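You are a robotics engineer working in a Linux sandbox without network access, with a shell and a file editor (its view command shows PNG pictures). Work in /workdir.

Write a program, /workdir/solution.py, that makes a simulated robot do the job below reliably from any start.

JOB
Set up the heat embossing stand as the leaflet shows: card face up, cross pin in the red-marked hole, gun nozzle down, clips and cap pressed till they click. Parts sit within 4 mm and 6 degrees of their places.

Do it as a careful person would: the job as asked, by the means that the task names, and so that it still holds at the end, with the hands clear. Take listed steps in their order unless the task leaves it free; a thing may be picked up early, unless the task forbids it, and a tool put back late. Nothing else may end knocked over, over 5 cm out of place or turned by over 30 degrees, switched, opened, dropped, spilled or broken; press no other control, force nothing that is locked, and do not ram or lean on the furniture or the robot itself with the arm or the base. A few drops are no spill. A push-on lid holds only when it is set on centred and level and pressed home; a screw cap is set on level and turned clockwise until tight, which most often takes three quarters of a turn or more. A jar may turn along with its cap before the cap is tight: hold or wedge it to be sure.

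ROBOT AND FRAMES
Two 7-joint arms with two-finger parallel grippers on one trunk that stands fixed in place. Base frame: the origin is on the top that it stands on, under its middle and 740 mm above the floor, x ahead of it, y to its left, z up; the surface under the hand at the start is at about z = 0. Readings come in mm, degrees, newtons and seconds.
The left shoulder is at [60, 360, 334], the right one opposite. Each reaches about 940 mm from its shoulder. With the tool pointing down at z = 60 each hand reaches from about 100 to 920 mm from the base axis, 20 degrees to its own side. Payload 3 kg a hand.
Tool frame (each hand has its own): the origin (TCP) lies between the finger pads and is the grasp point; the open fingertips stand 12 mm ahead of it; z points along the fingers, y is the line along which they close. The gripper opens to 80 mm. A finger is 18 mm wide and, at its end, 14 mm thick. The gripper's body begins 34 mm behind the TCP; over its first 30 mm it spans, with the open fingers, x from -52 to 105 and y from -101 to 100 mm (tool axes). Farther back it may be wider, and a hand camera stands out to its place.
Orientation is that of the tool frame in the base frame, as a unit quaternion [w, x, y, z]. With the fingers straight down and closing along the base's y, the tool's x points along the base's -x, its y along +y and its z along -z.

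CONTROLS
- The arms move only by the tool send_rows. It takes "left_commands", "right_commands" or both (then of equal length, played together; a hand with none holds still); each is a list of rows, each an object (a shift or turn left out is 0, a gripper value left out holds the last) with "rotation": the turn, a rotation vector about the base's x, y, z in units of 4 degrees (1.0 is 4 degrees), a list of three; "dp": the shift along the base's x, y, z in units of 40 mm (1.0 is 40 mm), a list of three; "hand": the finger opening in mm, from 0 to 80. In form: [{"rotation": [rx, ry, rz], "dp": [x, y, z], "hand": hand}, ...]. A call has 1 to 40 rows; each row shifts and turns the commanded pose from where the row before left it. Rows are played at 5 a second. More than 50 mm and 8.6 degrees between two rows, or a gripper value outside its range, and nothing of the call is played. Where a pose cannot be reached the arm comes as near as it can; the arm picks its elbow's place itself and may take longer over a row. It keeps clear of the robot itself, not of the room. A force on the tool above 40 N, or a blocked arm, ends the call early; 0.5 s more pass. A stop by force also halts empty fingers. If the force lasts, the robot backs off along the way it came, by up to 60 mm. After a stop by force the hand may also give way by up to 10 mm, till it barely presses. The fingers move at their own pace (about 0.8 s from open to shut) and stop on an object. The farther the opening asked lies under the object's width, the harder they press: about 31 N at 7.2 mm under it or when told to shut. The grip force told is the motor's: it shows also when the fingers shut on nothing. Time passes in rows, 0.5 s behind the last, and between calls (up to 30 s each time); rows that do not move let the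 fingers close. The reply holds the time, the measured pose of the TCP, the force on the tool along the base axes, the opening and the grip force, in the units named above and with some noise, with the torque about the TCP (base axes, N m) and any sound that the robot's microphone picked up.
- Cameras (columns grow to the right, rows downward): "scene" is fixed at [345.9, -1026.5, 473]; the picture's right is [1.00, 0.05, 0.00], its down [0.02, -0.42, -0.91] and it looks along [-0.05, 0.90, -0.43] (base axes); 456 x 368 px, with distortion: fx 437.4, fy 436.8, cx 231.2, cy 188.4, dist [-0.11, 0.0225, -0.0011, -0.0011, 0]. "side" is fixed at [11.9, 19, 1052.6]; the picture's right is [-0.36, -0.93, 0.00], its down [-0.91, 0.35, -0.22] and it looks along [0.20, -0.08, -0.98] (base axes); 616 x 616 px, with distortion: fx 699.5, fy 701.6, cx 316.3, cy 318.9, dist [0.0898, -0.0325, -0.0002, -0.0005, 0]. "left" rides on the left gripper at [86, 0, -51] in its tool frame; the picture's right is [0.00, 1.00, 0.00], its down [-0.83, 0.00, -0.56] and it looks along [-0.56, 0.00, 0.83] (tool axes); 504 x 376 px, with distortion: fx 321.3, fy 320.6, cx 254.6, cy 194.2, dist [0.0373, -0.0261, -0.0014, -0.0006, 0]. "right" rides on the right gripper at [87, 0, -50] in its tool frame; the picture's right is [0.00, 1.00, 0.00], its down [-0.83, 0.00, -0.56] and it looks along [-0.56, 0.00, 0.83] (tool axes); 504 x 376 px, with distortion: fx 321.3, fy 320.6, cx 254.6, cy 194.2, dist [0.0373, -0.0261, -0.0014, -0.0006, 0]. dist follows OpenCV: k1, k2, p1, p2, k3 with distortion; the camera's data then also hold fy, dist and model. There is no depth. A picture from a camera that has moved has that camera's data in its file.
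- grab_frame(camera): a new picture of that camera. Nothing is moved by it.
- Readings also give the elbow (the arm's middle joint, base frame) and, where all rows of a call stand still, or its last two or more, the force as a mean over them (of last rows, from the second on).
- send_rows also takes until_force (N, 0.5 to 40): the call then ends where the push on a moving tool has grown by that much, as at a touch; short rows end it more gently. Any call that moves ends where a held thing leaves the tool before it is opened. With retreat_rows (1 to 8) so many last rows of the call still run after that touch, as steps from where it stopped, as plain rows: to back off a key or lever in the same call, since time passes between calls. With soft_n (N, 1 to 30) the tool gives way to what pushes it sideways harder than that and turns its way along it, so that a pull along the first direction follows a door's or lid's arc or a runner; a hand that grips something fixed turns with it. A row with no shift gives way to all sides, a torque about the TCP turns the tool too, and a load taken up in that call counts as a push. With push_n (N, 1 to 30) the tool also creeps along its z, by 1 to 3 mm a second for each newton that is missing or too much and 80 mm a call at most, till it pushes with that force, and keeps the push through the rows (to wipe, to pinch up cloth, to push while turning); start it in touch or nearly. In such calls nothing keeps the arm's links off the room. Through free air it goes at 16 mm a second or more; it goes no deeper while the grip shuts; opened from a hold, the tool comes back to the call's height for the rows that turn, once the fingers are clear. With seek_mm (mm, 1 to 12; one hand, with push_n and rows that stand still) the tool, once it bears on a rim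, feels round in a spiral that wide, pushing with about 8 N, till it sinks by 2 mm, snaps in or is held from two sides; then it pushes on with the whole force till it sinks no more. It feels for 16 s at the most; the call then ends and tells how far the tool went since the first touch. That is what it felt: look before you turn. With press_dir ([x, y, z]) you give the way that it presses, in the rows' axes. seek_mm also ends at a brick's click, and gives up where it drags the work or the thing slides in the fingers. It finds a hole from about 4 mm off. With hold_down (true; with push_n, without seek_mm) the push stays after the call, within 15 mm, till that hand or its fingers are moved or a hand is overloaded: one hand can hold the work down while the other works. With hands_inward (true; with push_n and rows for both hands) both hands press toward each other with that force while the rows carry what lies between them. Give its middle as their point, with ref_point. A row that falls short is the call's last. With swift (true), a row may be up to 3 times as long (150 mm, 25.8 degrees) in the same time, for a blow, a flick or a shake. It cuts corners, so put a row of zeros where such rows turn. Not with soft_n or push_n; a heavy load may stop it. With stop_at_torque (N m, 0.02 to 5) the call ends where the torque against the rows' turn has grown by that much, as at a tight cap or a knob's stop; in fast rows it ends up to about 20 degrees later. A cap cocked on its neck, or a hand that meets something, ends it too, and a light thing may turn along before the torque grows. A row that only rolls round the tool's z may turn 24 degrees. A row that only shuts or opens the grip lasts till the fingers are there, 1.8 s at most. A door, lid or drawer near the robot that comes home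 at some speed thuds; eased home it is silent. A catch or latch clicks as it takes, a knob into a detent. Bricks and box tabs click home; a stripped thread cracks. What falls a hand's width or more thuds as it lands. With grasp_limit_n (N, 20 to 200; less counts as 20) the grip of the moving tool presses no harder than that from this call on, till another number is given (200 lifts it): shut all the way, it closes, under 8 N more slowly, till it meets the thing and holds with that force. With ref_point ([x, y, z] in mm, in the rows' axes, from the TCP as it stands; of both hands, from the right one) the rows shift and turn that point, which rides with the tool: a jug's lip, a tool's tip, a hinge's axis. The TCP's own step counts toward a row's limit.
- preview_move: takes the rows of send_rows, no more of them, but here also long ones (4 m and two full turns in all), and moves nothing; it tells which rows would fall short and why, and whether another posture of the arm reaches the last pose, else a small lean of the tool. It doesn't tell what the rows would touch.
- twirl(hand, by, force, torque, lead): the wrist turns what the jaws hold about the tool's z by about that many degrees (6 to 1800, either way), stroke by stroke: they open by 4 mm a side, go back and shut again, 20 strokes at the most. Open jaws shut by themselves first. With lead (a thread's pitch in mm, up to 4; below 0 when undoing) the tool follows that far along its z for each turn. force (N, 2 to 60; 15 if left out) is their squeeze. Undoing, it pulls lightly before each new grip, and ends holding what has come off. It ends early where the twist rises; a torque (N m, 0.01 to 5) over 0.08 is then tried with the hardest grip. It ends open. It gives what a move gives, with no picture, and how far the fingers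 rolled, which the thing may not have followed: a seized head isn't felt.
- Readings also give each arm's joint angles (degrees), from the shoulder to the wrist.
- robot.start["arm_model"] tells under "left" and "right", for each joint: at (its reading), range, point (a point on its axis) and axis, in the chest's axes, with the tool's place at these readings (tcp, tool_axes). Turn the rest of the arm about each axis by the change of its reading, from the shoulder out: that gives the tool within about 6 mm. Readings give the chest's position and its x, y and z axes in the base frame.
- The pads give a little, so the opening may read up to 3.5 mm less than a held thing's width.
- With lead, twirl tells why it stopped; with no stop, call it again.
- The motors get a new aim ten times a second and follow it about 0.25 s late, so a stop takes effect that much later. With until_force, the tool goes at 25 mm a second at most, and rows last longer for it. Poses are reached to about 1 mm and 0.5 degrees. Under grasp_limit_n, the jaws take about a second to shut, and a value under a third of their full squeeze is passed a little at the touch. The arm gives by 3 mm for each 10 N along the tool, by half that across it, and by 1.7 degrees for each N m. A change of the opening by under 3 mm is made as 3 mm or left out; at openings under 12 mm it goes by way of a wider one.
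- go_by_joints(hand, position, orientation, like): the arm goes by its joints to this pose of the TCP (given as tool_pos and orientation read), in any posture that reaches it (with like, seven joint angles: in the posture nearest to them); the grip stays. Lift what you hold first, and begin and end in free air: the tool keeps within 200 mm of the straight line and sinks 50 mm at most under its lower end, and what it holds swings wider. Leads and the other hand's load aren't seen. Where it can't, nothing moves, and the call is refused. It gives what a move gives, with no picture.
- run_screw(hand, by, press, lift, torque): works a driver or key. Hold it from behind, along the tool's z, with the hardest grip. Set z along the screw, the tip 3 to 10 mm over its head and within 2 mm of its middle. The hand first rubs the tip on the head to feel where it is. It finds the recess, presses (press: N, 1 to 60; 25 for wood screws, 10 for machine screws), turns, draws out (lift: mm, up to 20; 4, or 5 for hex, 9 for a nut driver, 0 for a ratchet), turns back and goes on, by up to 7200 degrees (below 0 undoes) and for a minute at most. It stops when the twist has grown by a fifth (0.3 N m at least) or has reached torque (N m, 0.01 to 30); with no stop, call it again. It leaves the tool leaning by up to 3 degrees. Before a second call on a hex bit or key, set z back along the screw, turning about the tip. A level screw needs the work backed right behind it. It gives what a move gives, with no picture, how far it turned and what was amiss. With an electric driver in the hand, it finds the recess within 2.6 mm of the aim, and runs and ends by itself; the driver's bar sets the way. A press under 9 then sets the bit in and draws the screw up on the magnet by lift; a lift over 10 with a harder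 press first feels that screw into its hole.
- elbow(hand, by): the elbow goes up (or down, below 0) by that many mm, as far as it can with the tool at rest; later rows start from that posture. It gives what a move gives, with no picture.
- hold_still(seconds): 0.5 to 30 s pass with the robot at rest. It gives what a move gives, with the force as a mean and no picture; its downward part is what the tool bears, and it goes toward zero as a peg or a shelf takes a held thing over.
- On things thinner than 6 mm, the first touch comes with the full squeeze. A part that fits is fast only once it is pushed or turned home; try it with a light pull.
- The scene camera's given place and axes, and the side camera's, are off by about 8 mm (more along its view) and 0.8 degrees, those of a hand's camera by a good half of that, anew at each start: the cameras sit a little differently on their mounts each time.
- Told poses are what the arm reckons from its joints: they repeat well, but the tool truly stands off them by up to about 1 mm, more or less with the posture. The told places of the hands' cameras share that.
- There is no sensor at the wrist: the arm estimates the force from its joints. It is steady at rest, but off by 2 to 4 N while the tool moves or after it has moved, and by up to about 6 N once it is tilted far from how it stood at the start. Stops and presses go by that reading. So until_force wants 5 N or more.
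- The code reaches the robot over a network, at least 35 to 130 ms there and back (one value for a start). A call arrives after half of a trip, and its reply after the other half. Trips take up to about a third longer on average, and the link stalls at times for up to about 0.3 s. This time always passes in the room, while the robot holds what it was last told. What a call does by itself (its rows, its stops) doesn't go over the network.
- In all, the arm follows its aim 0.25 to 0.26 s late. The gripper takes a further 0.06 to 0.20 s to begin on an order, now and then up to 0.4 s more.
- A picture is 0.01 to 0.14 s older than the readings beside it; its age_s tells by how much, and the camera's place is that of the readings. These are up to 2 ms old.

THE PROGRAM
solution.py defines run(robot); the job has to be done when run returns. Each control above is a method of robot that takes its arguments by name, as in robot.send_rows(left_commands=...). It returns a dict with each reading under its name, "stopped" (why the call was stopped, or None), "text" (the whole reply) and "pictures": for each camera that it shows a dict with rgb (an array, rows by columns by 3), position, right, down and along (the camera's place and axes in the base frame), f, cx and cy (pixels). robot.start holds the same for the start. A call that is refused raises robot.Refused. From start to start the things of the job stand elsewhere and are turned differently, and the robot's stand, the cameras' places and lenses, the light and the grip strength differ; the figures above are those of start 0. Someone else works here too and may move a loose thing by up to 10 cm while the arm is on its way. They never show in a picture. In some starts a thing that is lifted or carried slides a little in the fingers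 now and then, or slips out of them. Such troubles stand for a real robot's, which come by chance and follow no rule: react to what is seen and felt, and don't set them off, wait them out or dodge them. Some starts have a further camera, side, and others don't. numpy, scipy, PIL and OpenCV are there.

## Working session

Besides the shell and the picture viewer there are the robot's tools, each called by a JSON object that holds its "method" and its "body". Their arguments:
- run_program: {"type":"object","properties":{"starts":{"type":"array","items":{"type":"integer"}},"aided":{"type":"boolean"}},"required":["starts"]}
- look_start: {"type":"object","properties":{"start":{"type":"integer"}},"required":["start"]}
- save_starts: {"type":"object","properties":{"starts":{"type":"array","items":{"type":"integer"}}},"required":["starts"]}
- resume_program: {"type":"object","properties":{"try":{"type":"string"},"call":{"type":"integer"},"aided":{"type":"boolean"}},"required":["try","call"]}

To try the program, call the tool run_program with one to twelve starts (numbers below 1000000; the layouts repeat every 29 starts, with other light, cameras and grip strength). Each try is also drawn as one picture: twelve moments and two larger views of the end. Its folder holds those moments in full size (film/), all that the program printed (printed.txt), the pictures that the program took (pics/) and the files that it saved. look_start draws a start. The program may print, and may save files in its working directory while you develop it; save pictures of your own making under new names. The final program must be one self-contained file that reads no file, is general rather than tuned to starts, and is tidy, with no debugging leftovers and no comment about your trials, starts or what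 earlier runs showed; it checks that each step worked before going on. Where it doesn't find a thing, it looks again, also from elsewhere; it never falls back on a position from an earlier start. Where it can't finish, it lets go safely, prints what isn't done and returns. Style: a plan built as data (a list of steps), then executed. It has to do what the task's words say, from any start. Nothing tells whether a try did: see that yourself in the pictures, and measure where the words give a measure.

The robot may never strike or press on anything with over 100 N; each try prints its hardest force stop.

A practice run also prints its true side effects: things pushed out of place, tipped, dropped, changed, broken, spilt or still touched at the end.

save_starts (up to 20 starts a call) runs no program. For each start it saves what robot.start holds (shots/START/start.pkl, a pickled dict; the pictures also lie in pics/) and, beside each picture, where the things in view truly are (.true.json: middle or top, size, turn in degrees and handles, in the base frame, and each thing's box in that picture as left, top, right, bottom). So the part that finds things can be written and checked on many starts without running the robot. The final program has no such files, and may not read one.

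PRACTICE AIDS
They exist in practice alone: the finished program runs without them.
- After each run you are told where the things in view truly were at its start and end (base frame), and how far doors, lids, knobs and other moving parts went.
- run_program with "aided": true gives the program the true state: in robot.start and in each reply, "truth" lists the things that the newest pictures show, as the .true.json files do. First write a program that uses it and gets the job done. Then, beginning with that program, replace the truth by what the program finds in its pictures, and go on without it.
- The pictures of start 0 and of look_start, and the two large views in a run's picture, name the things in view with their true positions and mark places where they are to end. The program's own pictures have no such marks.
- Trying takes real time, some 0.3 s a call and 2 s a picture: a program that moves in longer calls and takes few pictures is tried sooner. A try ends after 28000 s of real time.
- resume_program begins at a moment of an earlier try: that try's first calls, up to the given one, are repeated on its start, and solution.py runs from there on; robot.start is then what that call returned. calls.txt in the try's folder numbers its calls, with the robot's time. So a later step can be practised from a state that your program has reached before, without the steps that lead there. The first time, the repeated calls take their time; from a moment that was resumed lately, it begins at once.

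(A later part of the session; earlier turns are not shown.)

View /workdir/v/s.png

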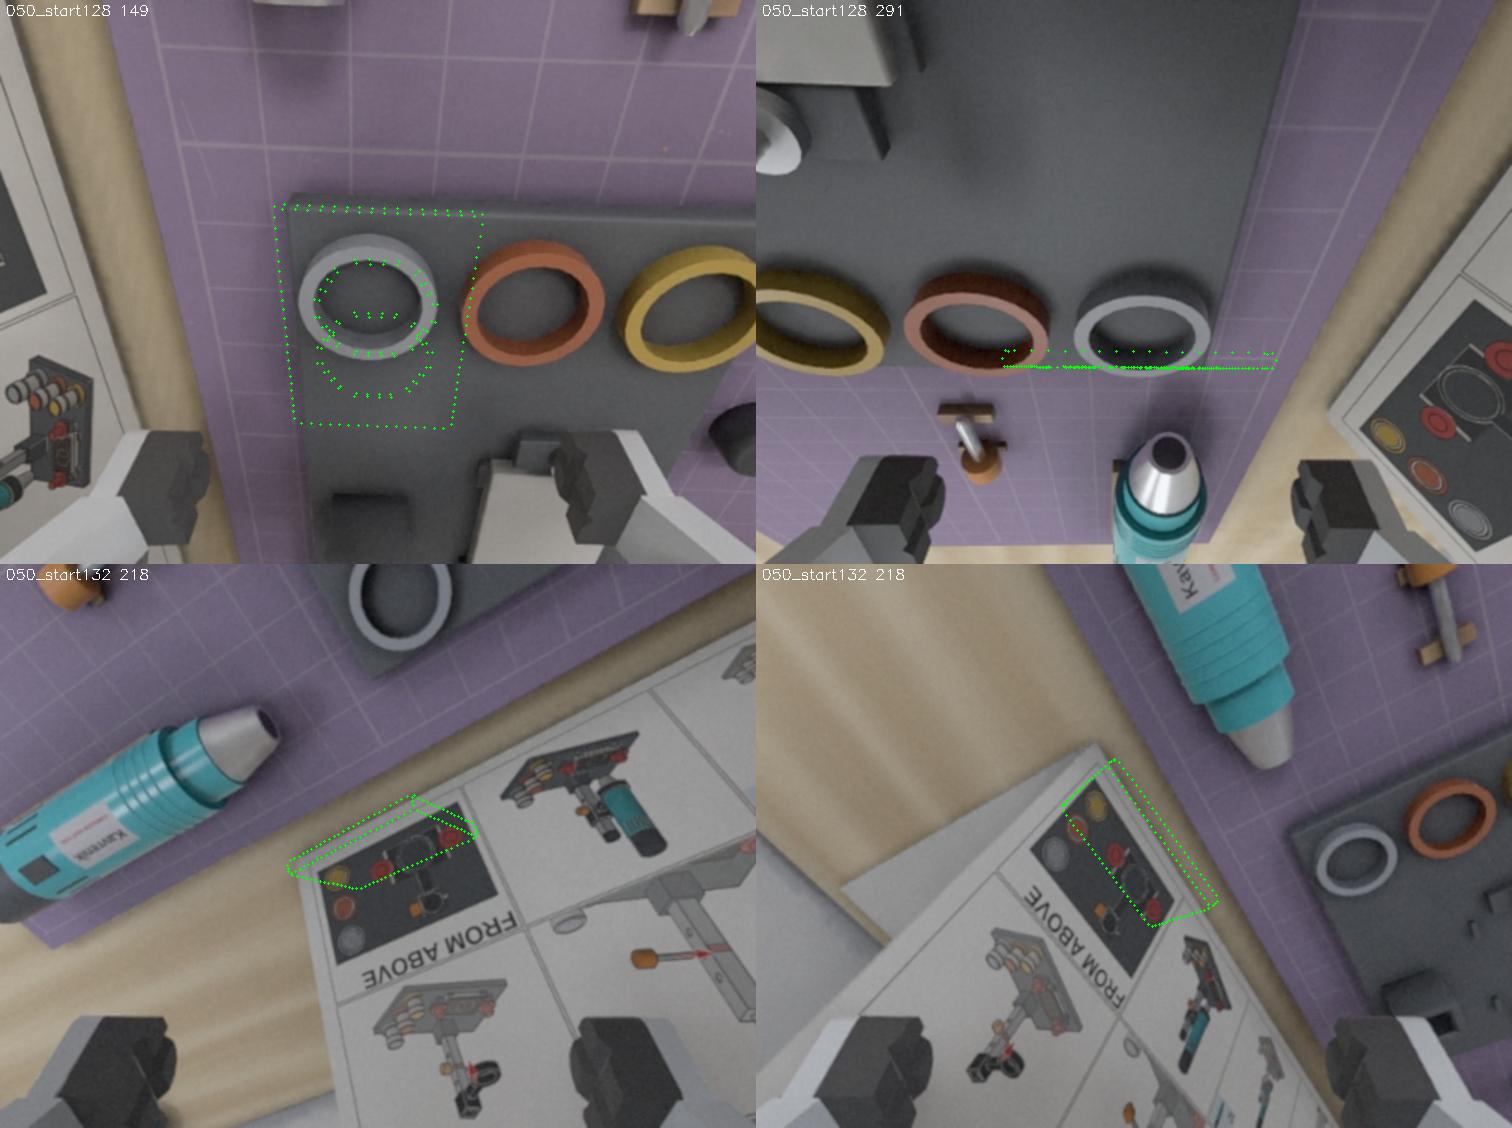

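```bash
cd /workdir; wc -l src/*.py; cat src/d_finding.py
```

```text
  298 src/a_geometry.py
  189 src/b_shapes.py
  293 src/c_vision.py
  156 src/d_finding.py
  227 src/e_arm.py
  203 src/f_scene.py
  223 src/g_planning.py
  350 src/h_skills.py
  109 src/i_plan.py
 2048 total
# ---------------------------------------------------------------- finding things

CELL = 3
FOUND, CONFIRMED, CLEAR = 0.36, 0.42, 0.65
WORKTOP = (np.array([30, -620]), np.array([690, 540]))


def floor_height(floors, points):
    """The height of the table, the board or the base's plate under each point."""
    heights = np.zeros(len(points))
    for floor in floors:
        plate = floor.shape.prisms[0]
        within = (np.abs(carry(inverse(floor.pose), points)[:, :2]) < plate.half[:2]).all(1)
        heights[within] = np.maximum(heights[within], floor.pose[2, 3] + plate.heights[1])
    return heights


def set_on(floors, body):
    points = body.points
    return body.moved(shift(Z * np.max(floor_height(floors, points) - points[:, 2])))


def seen_from_above(views, region, height, paints):
    """Maps of how much the level at this height looks like each paint, and the map's points."""
    x, y = np.meshgrid(*(np.arange(low, high, CELL) for low, high in zip(*region)), indexing="ij")
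    points = np.dstack([x, y, np.full(x.shape, height)]).astype(float)
    maps, total = {paint: np.zeros(x.shape) for paint in paints}, np.full(x.shape, 1e-3)
    for view in views:
        pixels, seen = view.project(points)
        if seen.any():
            seen[seen] = view.sees(points[seen])
            weight, tones = unit(view.eye - points[seen])[:, 2] ** 6, lookup(view.tones, pixels)[seen]
            total[seen] += weight
            for paint in paints:
                maps[paint][seen] += weight * likeness(tones, paint)
    return {paint: np.float32(image / total) for paint, image in maps.items()}, points


def stencil(body):
    """For each paint, a filter that answers to the body's look from above."""
    count = int(np.abs(body.points[:, :2]).max() / CELL) + 4
    x, y = np.meshgrid(*[np.arange(-count, count + 1.0) * CELL] * 2, indexing="ij")
    back = inverse(body.pose)
    below, eye = carry(back, np.c_[x.ravel(), y.ravel(), np.full(x.size, -300)]), carry(back, 1e6 * Z)
    shown = np.full(x.size, "-", object)
    for prism in sorted(body.shape.prisms, key=lambda p: carry(body.pose, p.middle + p.half[2] * Z)[2]):
        shown[prism.hides(below, eye, 0.35 * prism.bevel)] = prism.paint
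    shown = shown.reshape(x.shape)
    inside = shown != "-"
    rim = cv2.dilate(np.uint8(inside), np.ones((7, 7), np.uint8)) > cv2.dilate(np.uint8(inside), None)
    return {paint: np.float32((shown == paint) / inside.sum() - 0.6 * (shown == paint).sum() / inside.sum() * rim / rim.sum())
            for paint in set(shown[inside]) - {None}}


def likely_places(shape, lean, yaws, views, region=WORKTOP, others=(), count=4):
    """The bodies of this shape, leaning so and about at the board's height, that best match by colour."""
    body = Body(shape, turn(lean * Y) @ shift(-shape.middle))
    body = body.moved(shift(Z * (6 - body.points[:, 2].min())))
    widest = max(shape.prisms, key=lambda p: p.half[0] * p.half[1])
    height = max(carry(body.pose, widest.middle + end * widest.half[2] * Z)[2] for end in (1, -1))
    maps, points = seen_from_above(views, region, height, {p.paint for p in shape.prisms} - {None})
    scores = np.array([sum(cv2.filter2D(maps[paint], -1, kernel, borderType=cv2.BORDER_REPLICATE)
                           for paint, kernel in stencil(body.moved(turn(yaw * Z))).items()) for yaw in yaws])
    for other in others:
        gaps = other.gap(points.reshape(-1, 3) * [1, 1, 0] + other.middle * Z)
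        scores[:, gaps.reshape(points.shape[:2]) < 8] = -1
    found = []
    for _ in range(count):
        k, i, j = np.unravel_index(np.argmax(scores), scores.shape)
        found.append(body.moved(shift(points[i, j] * [1, 1, 0]) @ turn(yaws[k] * Z)))
        alike = np.abs((yaws - yaws[k] + 180) % 360 - 180) < 50
        scores[np.ix_(alike, np.abs(np.arange(scores.shape[1]) - i) < 6, np.abs(np.arange(scores.shape[2]) - j) < 6)] = -1
    return found


def best(found):
    """The pair of body and score that scores highest."""
    return max(found, key=lambda each: each[1])


def measure(guess, leans, views, floors, others, reach=6):
    """The best explanation of the views near a guess, resting flat if that will do, and its score."""
    def levelled(body):
        axis = body.pose[:3, 2]
        rest = np.radians(min(leans, key=lambda lean: abs(lean - angle(axis, Z))))
        wanted = np.cos(rest) * Z + np.sin(rest) * unit(axis * [1, 1, 0] + 1e-6 * X)
        return body.moved(turn(swing(axis, wanted), body.middle))

    def rated(body, spread, reach, bonus=0):
        body = fit(body, views, spread, others, reach)
        if set_on(floors, body).middle[2] > body.middle[2] + 0.5:
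            body = fit(set_on(floors, body), views, (6, 6, 0.01, 0.01, 0.01, 5), others, 4)
        return body, agreement(body, views, others) * (1 + bonus)

    views = [view for view in views if view.project(guess.middle)[1]]
    views = sorted(views, key=lambda view: distance(view.eye, guess.middle))[:5]
    free = (8, 8, 8, 15, 15, 15)
    found = [rated(guess, free, reach)]
    flat = set_on(floors, levelled(guess))
    drop = flat.points[:, 2].min() - floor_height(floors, flat.points)
    if drop.max() > 3 and found[0][1] > 0.2:
        downhill = unit((flat.points[drop > 3].mean(0) - flat.middle) * [1, 1, 0])
        for tilt in np.array([0.5, 1]) * min(35, 900 / guess.shape.radius):
            found.append(rated(set_on(floors, flat.moved(turn(tilt * np.cross(Z, downhill), flat.middle))), free, reach))
    level = levelled(best(found)[0])
    found.append(rated(level, (3, 3, 3, 0.01, 0.01, 5), 3, 0.04))
    found.append(rated(set_on(floors, level), (3, 3, 0.01, 0.01, 0.01, 5), 3, 0.08))
    return best(found)


def measure_widely(guess, leans, views, floors, others):
    """Measure a body; while the match is not clear, also from guesses that are shifted or tipped to each side."""
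    found = [measure(guess, leans, views, floors, others, 5)]
    for side in (X, -X, Y, -Y):
        for motion in (shift(14 * side), turn(18 * side, guess.middle)) if best(found)[1] < CLEAR else ():
            body, score = measure(set_on(floors, guess.moved(motion)), leans, views, floors, others, 5)
            found.append((body, 0.88 * score))
    return best(found)


def measure_held(guess, tool, view, others):
    """The best explanation of the view for a body between the fingers; a slide there must show clearly."""
    def fitted(body, spread, reach):
        return fit(body, [view], spread, others, reach, tool[:3, :3], tool[:3, 3])

    def evidence(body):
        pixels, _, matches = edge_matches(body, view, others)
        spacing = 0.55 * body.shape.step * view.scale(body.middle)
        distinct = 1 / np.exp(-np.square(distance(pixels[:, None], pixels) / spacing)).sum(1)
        return distinct @ (matches - 0.45), distinct.sum()

    stayed, loose = fitted(guess, (1, 0.5, 0.7, 0.7, 2, 0.7), 3), (5, 0.5, 5, 1, 10, 1)
    score, length = evidence(stayed)
    slid = [(fitted(guess, loose, 8), 0.05)]
    slid += [(fitted(guess.moved(tool @ shift([x, 0, z]) @ turn(tip * Y) @ inverse(tool)), loose, 4), 0.12)
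             for x in (-6, 0, 6) for z in (-6, 0, 6, 12) for tip in range(-30, 31, 12)]
    return best([(stayed, score)] + [(body, evidence(body)[0] - doubt * (length + 4)) for body, doubt in slid
                                     if Body(PALM, tool).gap(body.points).min() > -2])[0]


def search(shape, leans, views, floors, others, region=WORKTOP, guesses=()):
    """The best match for a shape near the guesses or anywhere in the region, and its score."""
    found = [(None, 0)] + [measure(guess, leans, views, floors, others, 8) for guess in guesses]
    things = [other for other in others if other not in floors]
    for lean in leans:
        plain = lean % 180 == 0 and all(prism.round for prism in shape.prisms)
        yaws = np.arange(0, 360, 360 if plain else min(15, 500 / shape.radius))
        for guess in likely_places(shape, lean, yaws, views, region, things, 5):
            body, score = measure(set_on(floors, guess), leans, views, floors, others, 8)
            if all(other.gap(body.points).min() > -4 for other in others):
                found.append((body, score))
    if FOUND / 2 < best(found)[1] < CLEAR:
        found.append(measure_widely(best(found)[0], leans, views, floors, others))
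    return best(found)
```

```bash
cd /workdir; cat src/f_scene.py; cat src/c_vision.py
```

```text
# ---------------------------------------------------------------- what is known of the worktop

STEADY = 0.06


@dataclass(eq=False)
class Part:
    """A thing of the kit, where it is (if lost: where it was last), and the pictures taken since it came there."""
    name: str
    kind: Kind
    body: Body = None
    views: list = field(default_factory=list)
    in_hand: np.ndarray = None
    place: "Place" = None
    lost: bool = True
    clicked: bool = False
    sag: float = 0


def redness(points, views, body):
    """How much redder than green these points of a body show; unseen ones count as faintly red."""
    points = carry(body.pose, points)
    seen = [lookup(view.image, view.project(points)[0][None])[0, view.sees(points, body)] for view in views]
    red, green, _ = np.vstack(seen + [[135, 100, 100]]).sum(0)
    return np.log(red / green)


def patch(x, y, z):
    return np.array(list(itertools.product(x, y, z)), float)


def card_facing(body, views):
    """The card's pose with its copper hexagon toward its -y."""
    half = patch(range(-18, 19), range(-28, -9), [3])
    return max((Body(CARD, body.pose @ turn(spin * Z)) for spin in (0, 180)), key=lambda b: redness(half, views, b))


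def red_band(body, views, height):
    return redness(patch([-10], range(-7, 8), np.arange(-2, 3) + height), views, body)


def column_facing(body, views):
    """The column's pose with its red band toward its -x."""
    return max((Body(COLUMN, body.pose @ turn(spin * Z)) for spin in (0, 90, 180, 270)),
               key=lambda b: max(red_band(b, views, height) for height in HOLES))


class Scene:
    """Both arms, the parts, and all else that is in the way."""

    def __init__(self, robot):
        self.arms = [Arm(robot, name) for name in SIDES]
        self.parts = {name: Part(name, kind) for key, kind in KINDS.items()
                      for name in (["first clip", "second clip"] if key == "clip" else [key])}
        self.base = Part("base", None)
        self.board, self.fixtures, self.walls, self.region = None, [TABLE], list(WALLS), WORKTOP
        self.base_height = None

    def floors(self, part):
        """The level things that this part may rest on."""
        return [self.board, self.base.body] + [each.body for each in self.parts.values()
                                               if each.place and each.kind.shape in (TILE, CARD) and each is not part]

    def loose(self, part):
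        """The other parts that lie about."""
        return [each for each in self.parts.values() if not (each.lost or each.place or each is part)]

    def others(self, part=None):
        """The things other than this part that are known to be on the worktop."""
        return [each.body for each in (self.base, *self.parts.values()) if not each.lost and each is not part]

    def things(self, part=None):
        """All on the worktop that this part and the hands must keep off, lost parts at their last places too."""
        return self.fixtures + [each.body for each in (self.base, *self.parts.values())
                                if each.body and each is not part]

    def surroundings(self, part=None):
        return self.walls + self.things(part)

    def obstacles(self, part=None):
        return TRUNK + self.surroundings(part)

    def without(self, parts):
        scene = copy(self)
        scene.parts = {name: each for name, each in self.parts.items() if each not in parts}
        return scene

    def find_stand(self, views):
        """Find the board, the base and the leaflet, and calibrate the cameras on the base."""
        yaws = np.arange(-10, 10.1, 1)
        self.board = set_on([], likely_places(BOARD, 0, yaws, views, count=1)[0])
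        base = calibrate(search(BASE, [0], views, [self.board], [])[0], views)
        if agreement(base, views) < 0.25:
            raise Trouble("the base was not found")
        self.base.body, self.base.lost, self.base_height = base, False, base.pose[2, 3]
        self.board = fit(self.board, views, (8, 8, 0.01, 0.01, 0.01, 2), [base])
        foot = set_on([], likely_places(LEAFLET_FOOT, 0, yaws, views, count=1)[0])
        self.fixtures.append(self.board)
        self.walls.append(Body(LEAFLET, foot.pose @ turn(-LEAFLET_SLOPE * Y)))
        if foot.middle[0] > base.middle[0]:
            self.region = (WORKTOP[0], np.array([foot.middle[0] + 10, WORKTOP[1][1]]))

    def find_at_start(self, part, views):
        """Find a part as it is laid out, and note the rest that it lies on."""
        if part.kind.rest is BLOCK:
            corners = self.board.points[:, :2]
            body, score = search(Shape(COLUMN.prisms + BLOCK.prisms), [0], views, [self.board], self.others(part),
                                 (corners.min(0) + 20, corners.max(0) - 20))
            self.note(part, body, score, views)
        if not part.body:
            self.note(part, *search(part.kind.shape, part.kind.leans, views, self.floors(part), self.others(part),
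                                    self.region), views)
        if part.body and part.kind.rest:
            pose = part.body.pose
            ahead = pose[:3, 0] if pose[2, 2] > 0.7 else pose[:3, 2]
            self.fixtures.append(Body(part.kind.rest, frame(
                turn(np.degrees(np.arctan2(ahead[1], ahead[0])) * Z)[:3, :3], [*pose[:2, 3], BOARD.bounds[1][2]])))

    def find(self, part, views, region, guesses=()):
        """Find a part however it has come to lie."""
        self.note(part, *search(part.kind.shape, part.kind.lies, views, self.floors(part), self.others(part) + TRUNK,
                                region, guesses), views)

    def note(self, part, body, score, views):
        """Take a match for the part if it is good enough."""
        facing = {CARD: card_facing, COLUMN: column_facing}.get(part.kind.shape, lambda body, views: body)
        if score > FOUND:
            part.body, part.views, part.lost = facing(body, views), list(views), False

    def refine(self, part, view):
        """Measure a resting part anew with a closer view; tell whether it is there."""
        others = self.others(part)
        for views in (part.views + [view], [view]):
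            body, _ = measure_widely(part.body, part.kind.lies, views, self.floors(part), others)
            if agreement(body, [view], others) > FOUND:
                part.body, part.views = body, views
                return True
        return False

    def missing(self, view, besides):
        """The other loose parts that this view should show well and does not."""
        found = []
        for part in self.loose(besides):
            if distance(part.body.middle, view.eye) < 300:
                others, points = self.others(part), part.body.points
                if view.sees(points, None, others).mean() > 0.7:
                    if agreement(fit(part.body, [view], [4] * 6, others, 4), [view], others) < FOUND / 2:
                        found.append(part)
        return found

    def confirm(self, part, views):
        """Measure a part that was set down, and tell whether it shows; it has stayed put unless the views differ."""
        others = self.others(part)
        stayed = fit(part.body, views, (1.5, 1.5, 1, 2, 2, 2), others, 3)
        found = [(stayed, agreement(stayed, views, others))]
        for slide in (0, -7, 7):
            guess = part.body.moved(shift(slide * part.body.pose[:3, 2]))
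            moved, _ = measure(guess, part.kind.lies, views, self.floors(part), others, 7)
            found.append((moved, 0.85 * agreement(moved, views, others)))
            if best(found)[1] > CLEAR:
                break
        body, score = best(found)
        if score > CONFIRMED:
            part.body, part.views = body, list(views)
        return score > CONFIRMED

    def displace(self, part, body):
        """Give a part a new pose; what is placed on it goes along."""
        motion, part.body = body.pose @ inverse(part.body.pose), body
        for guest in self.parts.values():
            if guest.place and guest.place.host is part:
                self.displace(guest, guest.body.moved(motion))

    def take_up_play(self, part, views):
        """Measure how a placed part sits within its play, and how far it sags toward the holder's ring."""
        kind, others = part.kind, self.others(part)
        seats = {sag: Body(kind.shape, part.place.goal @ turn(-sag * Y, 15 * Z)) for sag in kind.sags}
        fits = {sag: fit(seat, views, kind.play, others, 2, pivot=seat.pose[:3, 3]) for sag, seat in seats.items()}
        scores = {sag: agreement(fits[sag], views, others) - STEADY * abs(sag - part.sag) for sag in fits}
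        if max(scores.values()) > 0.25:
            part.sag = max(scores, key=scores.get)
            self.displace(part, fits[part.sag])

    def track(self, views):
        """Measure the stand again, so that it is known as these views show it."""
        base = self.base.body.moved(shift((self.base_height - self.base.body.pose[2, 3]) * Z))
        self.displace(self.base, fit(base, views, (1, 1, 0.7, 0.05, 0.05, 0.7), self.others(self.base), 3))
        for part in (self.parts["column"], self.parts["holder"]):
            if part.place:
                self.take_up_play(part, views)

    def follow_load(self, arm):
        arm.load.body = Body(arm.load.kind.shape, arm.pose @ arm.load.in_hand)

    def measure_load(self, arm, view):
        """Measure how the part sits in the fingers, where it may have slid; tell how well it shows."""
        self.follow_load(arm)
        part = arm.load
        part.body = measure_held(part.body, arm.pose, view, self.others(part))
        part.in_hand = inverse(arm.pose) @ part.body.pose
        return agreement(part.body, [view], self.others(part))


# ---------------------------------------------------------------- pictures

PAINTS = {"purple": (94, 78, 98), "wood": (136, 117, 88), "black": (49, 46, 47), "slate": (63, 63, 64),
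          "steel": (112, 104, 106), "silver": (123, 120, 124), "white": (150, 144, 141),
          "red": (122, 45, 40), "copper": (135, 78, 60), "orange": (145, 88, 48),
          "gold": (150, 118, 62), "teal": (60, 112, 117)}
WARM = ("gold", "copper", "red")


def hues(colours):
    """Two opponent hues and the brightness, all as logarithms."""
    red, green, blue = np.moveaxis(np.log(np.asarray(colours, np.float32) + 8), -1, 0)
    return np.stack([red - green, green - blue, (red + green + blue) / 3], -1)


def likeness(tones, paint):
    """How much tones look like a paint, from 0 to 1; the warm paints must also beat their rivals."""
    def match(name):
        tone = hues(PAINTS[name])
        spread = np.float32([0.09 + 0.16 * np.hypot(*tone[:2])] * 2 + [0.45])
        return 1 / (1 + np.square(np.square((tones - tone) / spread).sum(-1) / 2))

    if paint in WARM:
        return match(paint) ** 2 / np.max([match(name) for name in (*WARM, "wood")], 0)
    return match(paint)


def lookup(image, pixels):
    pixels = np.asarray(pixels, np.float32)
    return cv2.remap(image, pixels[..., 0], pixels[..., 1], cv2.INTER_LINEAR, borderMode=cv2.BORDER_REPLICATE)


def light_on_ground(tones, cast, width):
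    """How the light would have shifted each tone if it were that of the board or the table, and where it is."""
    purple, wood = hues(PAINTS["purple"]), hues(PAINTS["wood"])
    on_board, on_table = (distance(tones[..., :2] - cast[:2], paint[:2]) < width for paint in (purple, wood))
    return tones - np.where(on_board[..., None], purple, wood), on_board | on_table


@dataclass(eq=False)
class Mount:
    """How a hand camera truly sits, in the frame that it is told to have, and its colour cast."""
    pose: np.ndarray = field(default_factory=lambda: np.eye(4))
    cast: np.ndarray = field(default_factory=lambda: np.zeros(3))


class View:
    """One picture of a hand camera."""

    def __init__(self, picture, gap, mount):
        self.image = picture["rgb"].astype(np.float32)
        axes = np.transpose([picture["right"], picture["down"], picture["along"]])
        self.told = frame(Rotation.from_matrix(axes).as_matrix(), picture["position"])
        self.focal = np.array([picture["f"], picture.get("fy", picture["f"])])
        self.centre = np.array([picture["cx"], picture["cy"]])
        self.lens = picture.get("dist", [0] * 5)
        self.tool, self.gap, self.mount = self.told @ inverse(CAMERA), gap, mount
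        self.fingers = Body(fingers(gap + 3.5), self.tool)

    @property
    def camera(self):
        return self.told @ self.mount.pose

    @property
    def eye(self):
        return self.camera[:3, 3]

    def scale(self, point):
        """Pixels for each mm at a point."""
        return self.focal[0] / max(distance(self.eye, point), 80)

    def project(self, points):
        """The pixels of points, and whether they lie within the picture."""
        x, y, depth = np.moveaxis(carry(inverse(self.camera), points), -1, 0)
        x, y = x / np.maximum(depth, 1), y / np.maximum(depth, 1)
        k1, k2, p1, p2, k3 = self.lens
        square = np.minimum(x * x + y * y, 1.5)
        scale = 1 + square * (k1 + square * (k2 + square * k3))
        pixels = np.stack([x * scale + 2 * p1 * x * y + p2 * (square + 2 * x * x),
                           y * scale + 2 * p2 * x * y + p1 * (square + 2 * y * y)], -1) * self.focal + self.centre
        size = np.array(self.image.shape[1::-1])
        return pixels, (depth > 25) & (square < 1.5) & ((pixels > 3) & (pixels < size - 4)).all(-1)

    def sees(self, points, body=None, others=()):
        """Which points are in the picture and hidden neither by their own body nor by others."""
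        eye = self.eye
        seen = self.project(points)[1]
        if not seen.any():
            return seen
        seen &= ~self.fingers.hides(points, eye, 1.0)
        if body:
            seen &= ~body.hides(points, eye, -0.2)
        for other in others:
            ray = unit(other.middle - eye)
            if distance(points - eye, (points - eye) @ ray[:, None] * ray).min() < 1.6 * other.shape.radius:
                seen &= ~other.hides(points, eye, -0.1)
        return seen

    @cached_property
    def tones(self):
        """The hues of the picture, freed of the light that falls on the board and the table."""
        tones = hues(cv2.GaussianBlur(self.image, (0, 0), 0.8))
        light, ground = light_on_ground(tones, self.mount.cast, 0.11)
        cast = np.median(light[ground], 0) if ground.mean() > 0.03 else self.mount.cast
        ground &= tones[..., 2] > cast[2] + hues(PAINTS["purple"])[2] - 0.6
        small = cv2.resize(np.dstack([light - cast, np.ones(ground.shape)]) * ground[..., None], None,
                           fx=0.125, fy=0.125, interpolation=cv2.INTER_AREA)
        small = cv2.resize(cv2.GaussianBlur(small, (0, 0), 3), ground.shape[::-1])
        return (tones - cast - small[..., :3] / (small[..., 3:] + 0.03)).astype(np.float32)

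    def trace(self, points, tangents):
        """Pixels of edge points, their normals there, and pixels moved for each mm that a point moves."""
        pixels = self.project(points)[0]
        normals = unit(self.project(points + 0.1 * tangents)[0] - pixels)[:, ::-1] * [1, -1]
        across = unit(np.cross(tangents, points - self.eye))
        return pixels, normals, across * dot(self.project(points + 0.1 * across)[0] - pixels, normals)[:, None] * 10

    def edges(self, body, others=()):
        """The points and tangents of the body's edges that show here, and what each counts."""
        points, tangents, outer = body.shape.contour(carry(inverse(body.pose), self.eye))
        points, tangents = carry(body.pose, points), tangents @ body.pose[:3, :3].T
        seen = self.sees(points, body, others)
        return points[seen], tangents[seen], np.where(outer, 1, 0.5)[seen]

    def search(self, pixels, normals, reach):
        """How far along its normal the best edge lies from each pixel, and how clear it is."""
        steps = np.arange(-reach - 2, reach + 2.01, 0.5)
        line = pixels[:, None] + steps[:, None] * normals[:, None]
        along = normals[:, None, ::-1] * [1, -1]
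        profile = sum(lookup(self.image, line + side * along) for side in (-1.2, 0, 1.2)) / 3
        window = (profile[:, 2:] + profile[:, 1:-1] + profile[:, :-2]) / 3
        contrast, steps = distance(window[:, 4:], window[:, :-4]), steps[4:-4]
        peaks = (contrast[:, 1:-1] >= contrast[:, 2:]) & (contrast[:, 1:-1] >= contrast[:, :-2])
        clearness = contrast[:, 1:-1] / np.sqrt(profile[:, 4:-4].mean(-1) + 10)
        index = np.argmax(peaks * np.tanh(clearness / 3) * np.exp(-np.square(steps / reach)), 1)
        rows = np.arange(len(index))
        before, peak, after = (contrast[rows, index + k] for k in range(3))
        vertex = np.clip((before - after) / np.minimum(before - 2 * peak + after, -1e-6), -1, 1) / 4
        return steps[index] + vertex, peaks[rows, index] * np.clip((clearness[rows, index] - 0.5) / 1.5, 0, 1)


# ---------------------------------------------------------------- fitting edges

MODEL_ERROR = 0.35


def levers(points, slopes, pivot):
    """Pixels that edge points move for each mm of shift and each degree of turn about a pivot."""
    return np.c_[slopes, np.radians(np.cross(points - pivot, slopes))]


def solve(rows, offsets, weights, prior, done, scale):
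    """The robust least-squares step; prior holds the inverse spreads, done the way gone so far."""
    step = np.zeros(rows.shape[1])
    stiffness = prior.T @ prior
    for widen in (3, 2, 1.4, 1, 1):
        weighted = rows.T * weights / (1 + np.square((offsets - rows @ step) / (scale * widen)))
        step = np.linalg.solve(weighted @ rows + stiffness, weighted @ offsets - stiffness @ done)
    return step


def fit(body, views, spread, others=(), reach=6, axes=np.eye(3), pivot=None):
    """Move a body onto the edges in the views; spread says how far it may shift and turn."""
    pivot = body.middle if pivot is None else pivot
    prior = np.kron(np.eye(2), axes.T) * (2 / np.array(spread, float))[:, None]
    done = np.zeros(6)
    for span in (reach, reach, reach / 2, 0.7, 0.3):
        columns = []
        for view in views:
            points, tangents, counts = view.edges(body, others)
            if len(points):
                scale = view.scale(body.middle)
                spots, normals, slopes = view.trace(points, tangents)
                offsets, clear = view.search(spots, normals, round(1.6 + span * scale))
                noise = np.hypot(0.95, MODEL_ERROR * scale)
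                columns.append((levers(points, slopes, pivot) / noise, offsets / noise, clear * counts))
        if not columns:
            break
        step = solve(*map(np.concatenate, zip(*columns)), prior, done, 0.5 + span / 5)
        body = body.moved(shift(step[:3]) @ turn(step[3:], pivot))
        pivot, done = pivot + step[:3], done + step
    return body


def paint_share(view, points, paints):
    """How well each point shows its paint."""
    tones, shares = lookup(view.tones, view.project(points)[0][None])[0], np.zeros(len(points))
    for paint in set(paints):
        shares[paints == paint] = likeness(tones[paints == paint], paint)
    return shares


def edge_matches(body, view, others):
    """The pixels of the body's edge points, what each counts, and how well the view shows an edge there."""
    points, tangents, counts = view.edges(body, others)
    pixels, normals, _ = view.trace(points, tangents)
    if not len(points):
        return pixels, counts, counts
    noise = 1.2 * np.hypot(0.95, MODEL_ERROR * view.scale(body.middle))
    offsets, clear = view.search(pixels, normals, round(noise + 1))
    return pixels, counts, clear * np.exp(-np.square(offsets / noise))


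def agreement(body, views, others=()):
    """How well the views bear out the body's edges and its paints, from 0 to 1."""
    edges = expected = 0
    shares, shown = np.zeros((2, len(body.points)))
    skin, paints = body.points, body.shape.skin[1]
    for view in views:
        _, counts, matches = edge_matches(body, view, others)
        edges, expected = edges + counts @ matches, expected + counts.sum()
        seen = view.sees(skin, body, others) & (paints != "")
        if seen.any():
            shares[seen] += paint_share(view, skin[seen], paints[seen])
            shown += seen
    worst = min((shares[paints == paint].sum() + 1.5) / (shown[paints == paint].sum() + 5) for paint in set(paints))
    return edges / (expected + 4) * min(1, worst / 0.3) ** 0.5


# ---------------------------------------------------------------- calibrating the hand cameras

def find_cast(views):
    """Measure a camera's colour cast on the board and the table in its views."""
    mount, tones = views[0].mount, hues(np.vstack([cv2.blur(view.image, (3, 3))[::4, ::4] for view in views]))
    for width in (0.2, 0.15, 0.11):
        light, ground = light_on_ground(tones, mount.cast, width)
        if ground.any():
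            mount.cast = np.median(light[ground], 0)


def pad_edges(gap):
    """Edges of the dark finger pads in the tool frame: points, tangents, and directions into the pad."""
    run = np.linspace(0, 1, 8)[:, None]
    found = []
    for side in (1, -1):
        corner = (PAD_CORNER + gap / 2 * Y) * [1, side, 1]
        found += [(corner - (1 + 6 * run) * side * Y, side * Y, -Z), (corner - (1 + 8 * run) * Z, Z, -side * Y)]
    return [np.vstack([np.broadcast_to(edge[k], (8, 3)) for edge in found]) for k in range(3)]


def finger_view(views):
    """A view in which the fingers stay and their changing background is averaged away."""
    view = View.__new__(View)
    view.__dict__.update(views[0].__dict__)
    view.image = np.median([each.image for each in views], 0).astype(np.float32)
    return view


def find_fingers(view):
    """Shift the camera's mount till the pads lie where the picture shows them."""
    points, _, inward = pad_edges(view.gap)
    brightness = np.log(cv2.GaussianBlur(view.image.mean(-1), (0, 0), 1.2) + 10)
    for step, count in ((1, 20), (0.25, 6)):
        shifts = step * np.array(list(itertools.product(range(-count, count + 1), repeat=3)))
        score = 0
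        for point, into in zip(points, inward):
            outside, inside = (lookup(brightness, view.project(
                carry(view.tool, point + side * step * into) - shifts @ view.camera[:3, :3].T)[0].reshape(-1, 2 * count + 1, 2))
                for side in (-1, 1))
            score = score + np.minimum(outside - inside, 0.8).ravel()
        view.mount.pose = view.mount.pose @ shift(shifts[np.argmax(score)])


def calibrate(base, views):
    """Fit the base and the mounts of the cameras together; the finger pads anchor each mount."""
    mounts = list({view.mount: None for view in views})
    pads = [finger_view([view for view in views if view.mount is mount]) for mount in mounts]
    prior = np.diag([0.01, 0.01, 0.01, 50, 50, 0.01] + ([0.1] * 3 + [2] * 3) * len(mounts))
    done = np.zeros(len(prior))
    for pixels in (10, 7, 5, 3, 2, 2):
        columns = []
        for view in views + pads:
            if view in pads:
                points, tangents, _ = pad_edges(view.gap)
                points, tangents, counts = carry(view.tool, points), tangents @ view.tool[:3, :3].T, 20
            else:
                points, tangents, counts = view.edges(base)
            if len(points):
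                spots, normals, slopes = view.trace(points, tangents)
                offsets, clear = view.search(spots, normals, min(pixels, 3) if view in pads else pixels)
                rows = np.zeros((len(points), len(mounts) + 1, 6))
                rows[:, 0] = levers(points, slopes, base.middle) * (view not in pads)
                rows[:, 1 + mounts.index(view.mount)] = -levers(points, slopes, view.eye) @ np.kron(
                    np.eye(2), view.camera[:3, :3])
                columns.append((rows.reshape(len(points), -1), offsets, clear * counts))
        step = solve(*map(np.concatenate, zip(*columns)), prior, done, 0.2 + pixels / 6)
        done += step
        base = base.moved(shift(step[:3]) @ turn(step[3:6], base.middle))
        for mount, change in zip(mounts, step[6:].reshape(-1, 6)):
            mount.pose = mount.pose @ shift(change[:3]) @ turn(change[3:])
    return base
```

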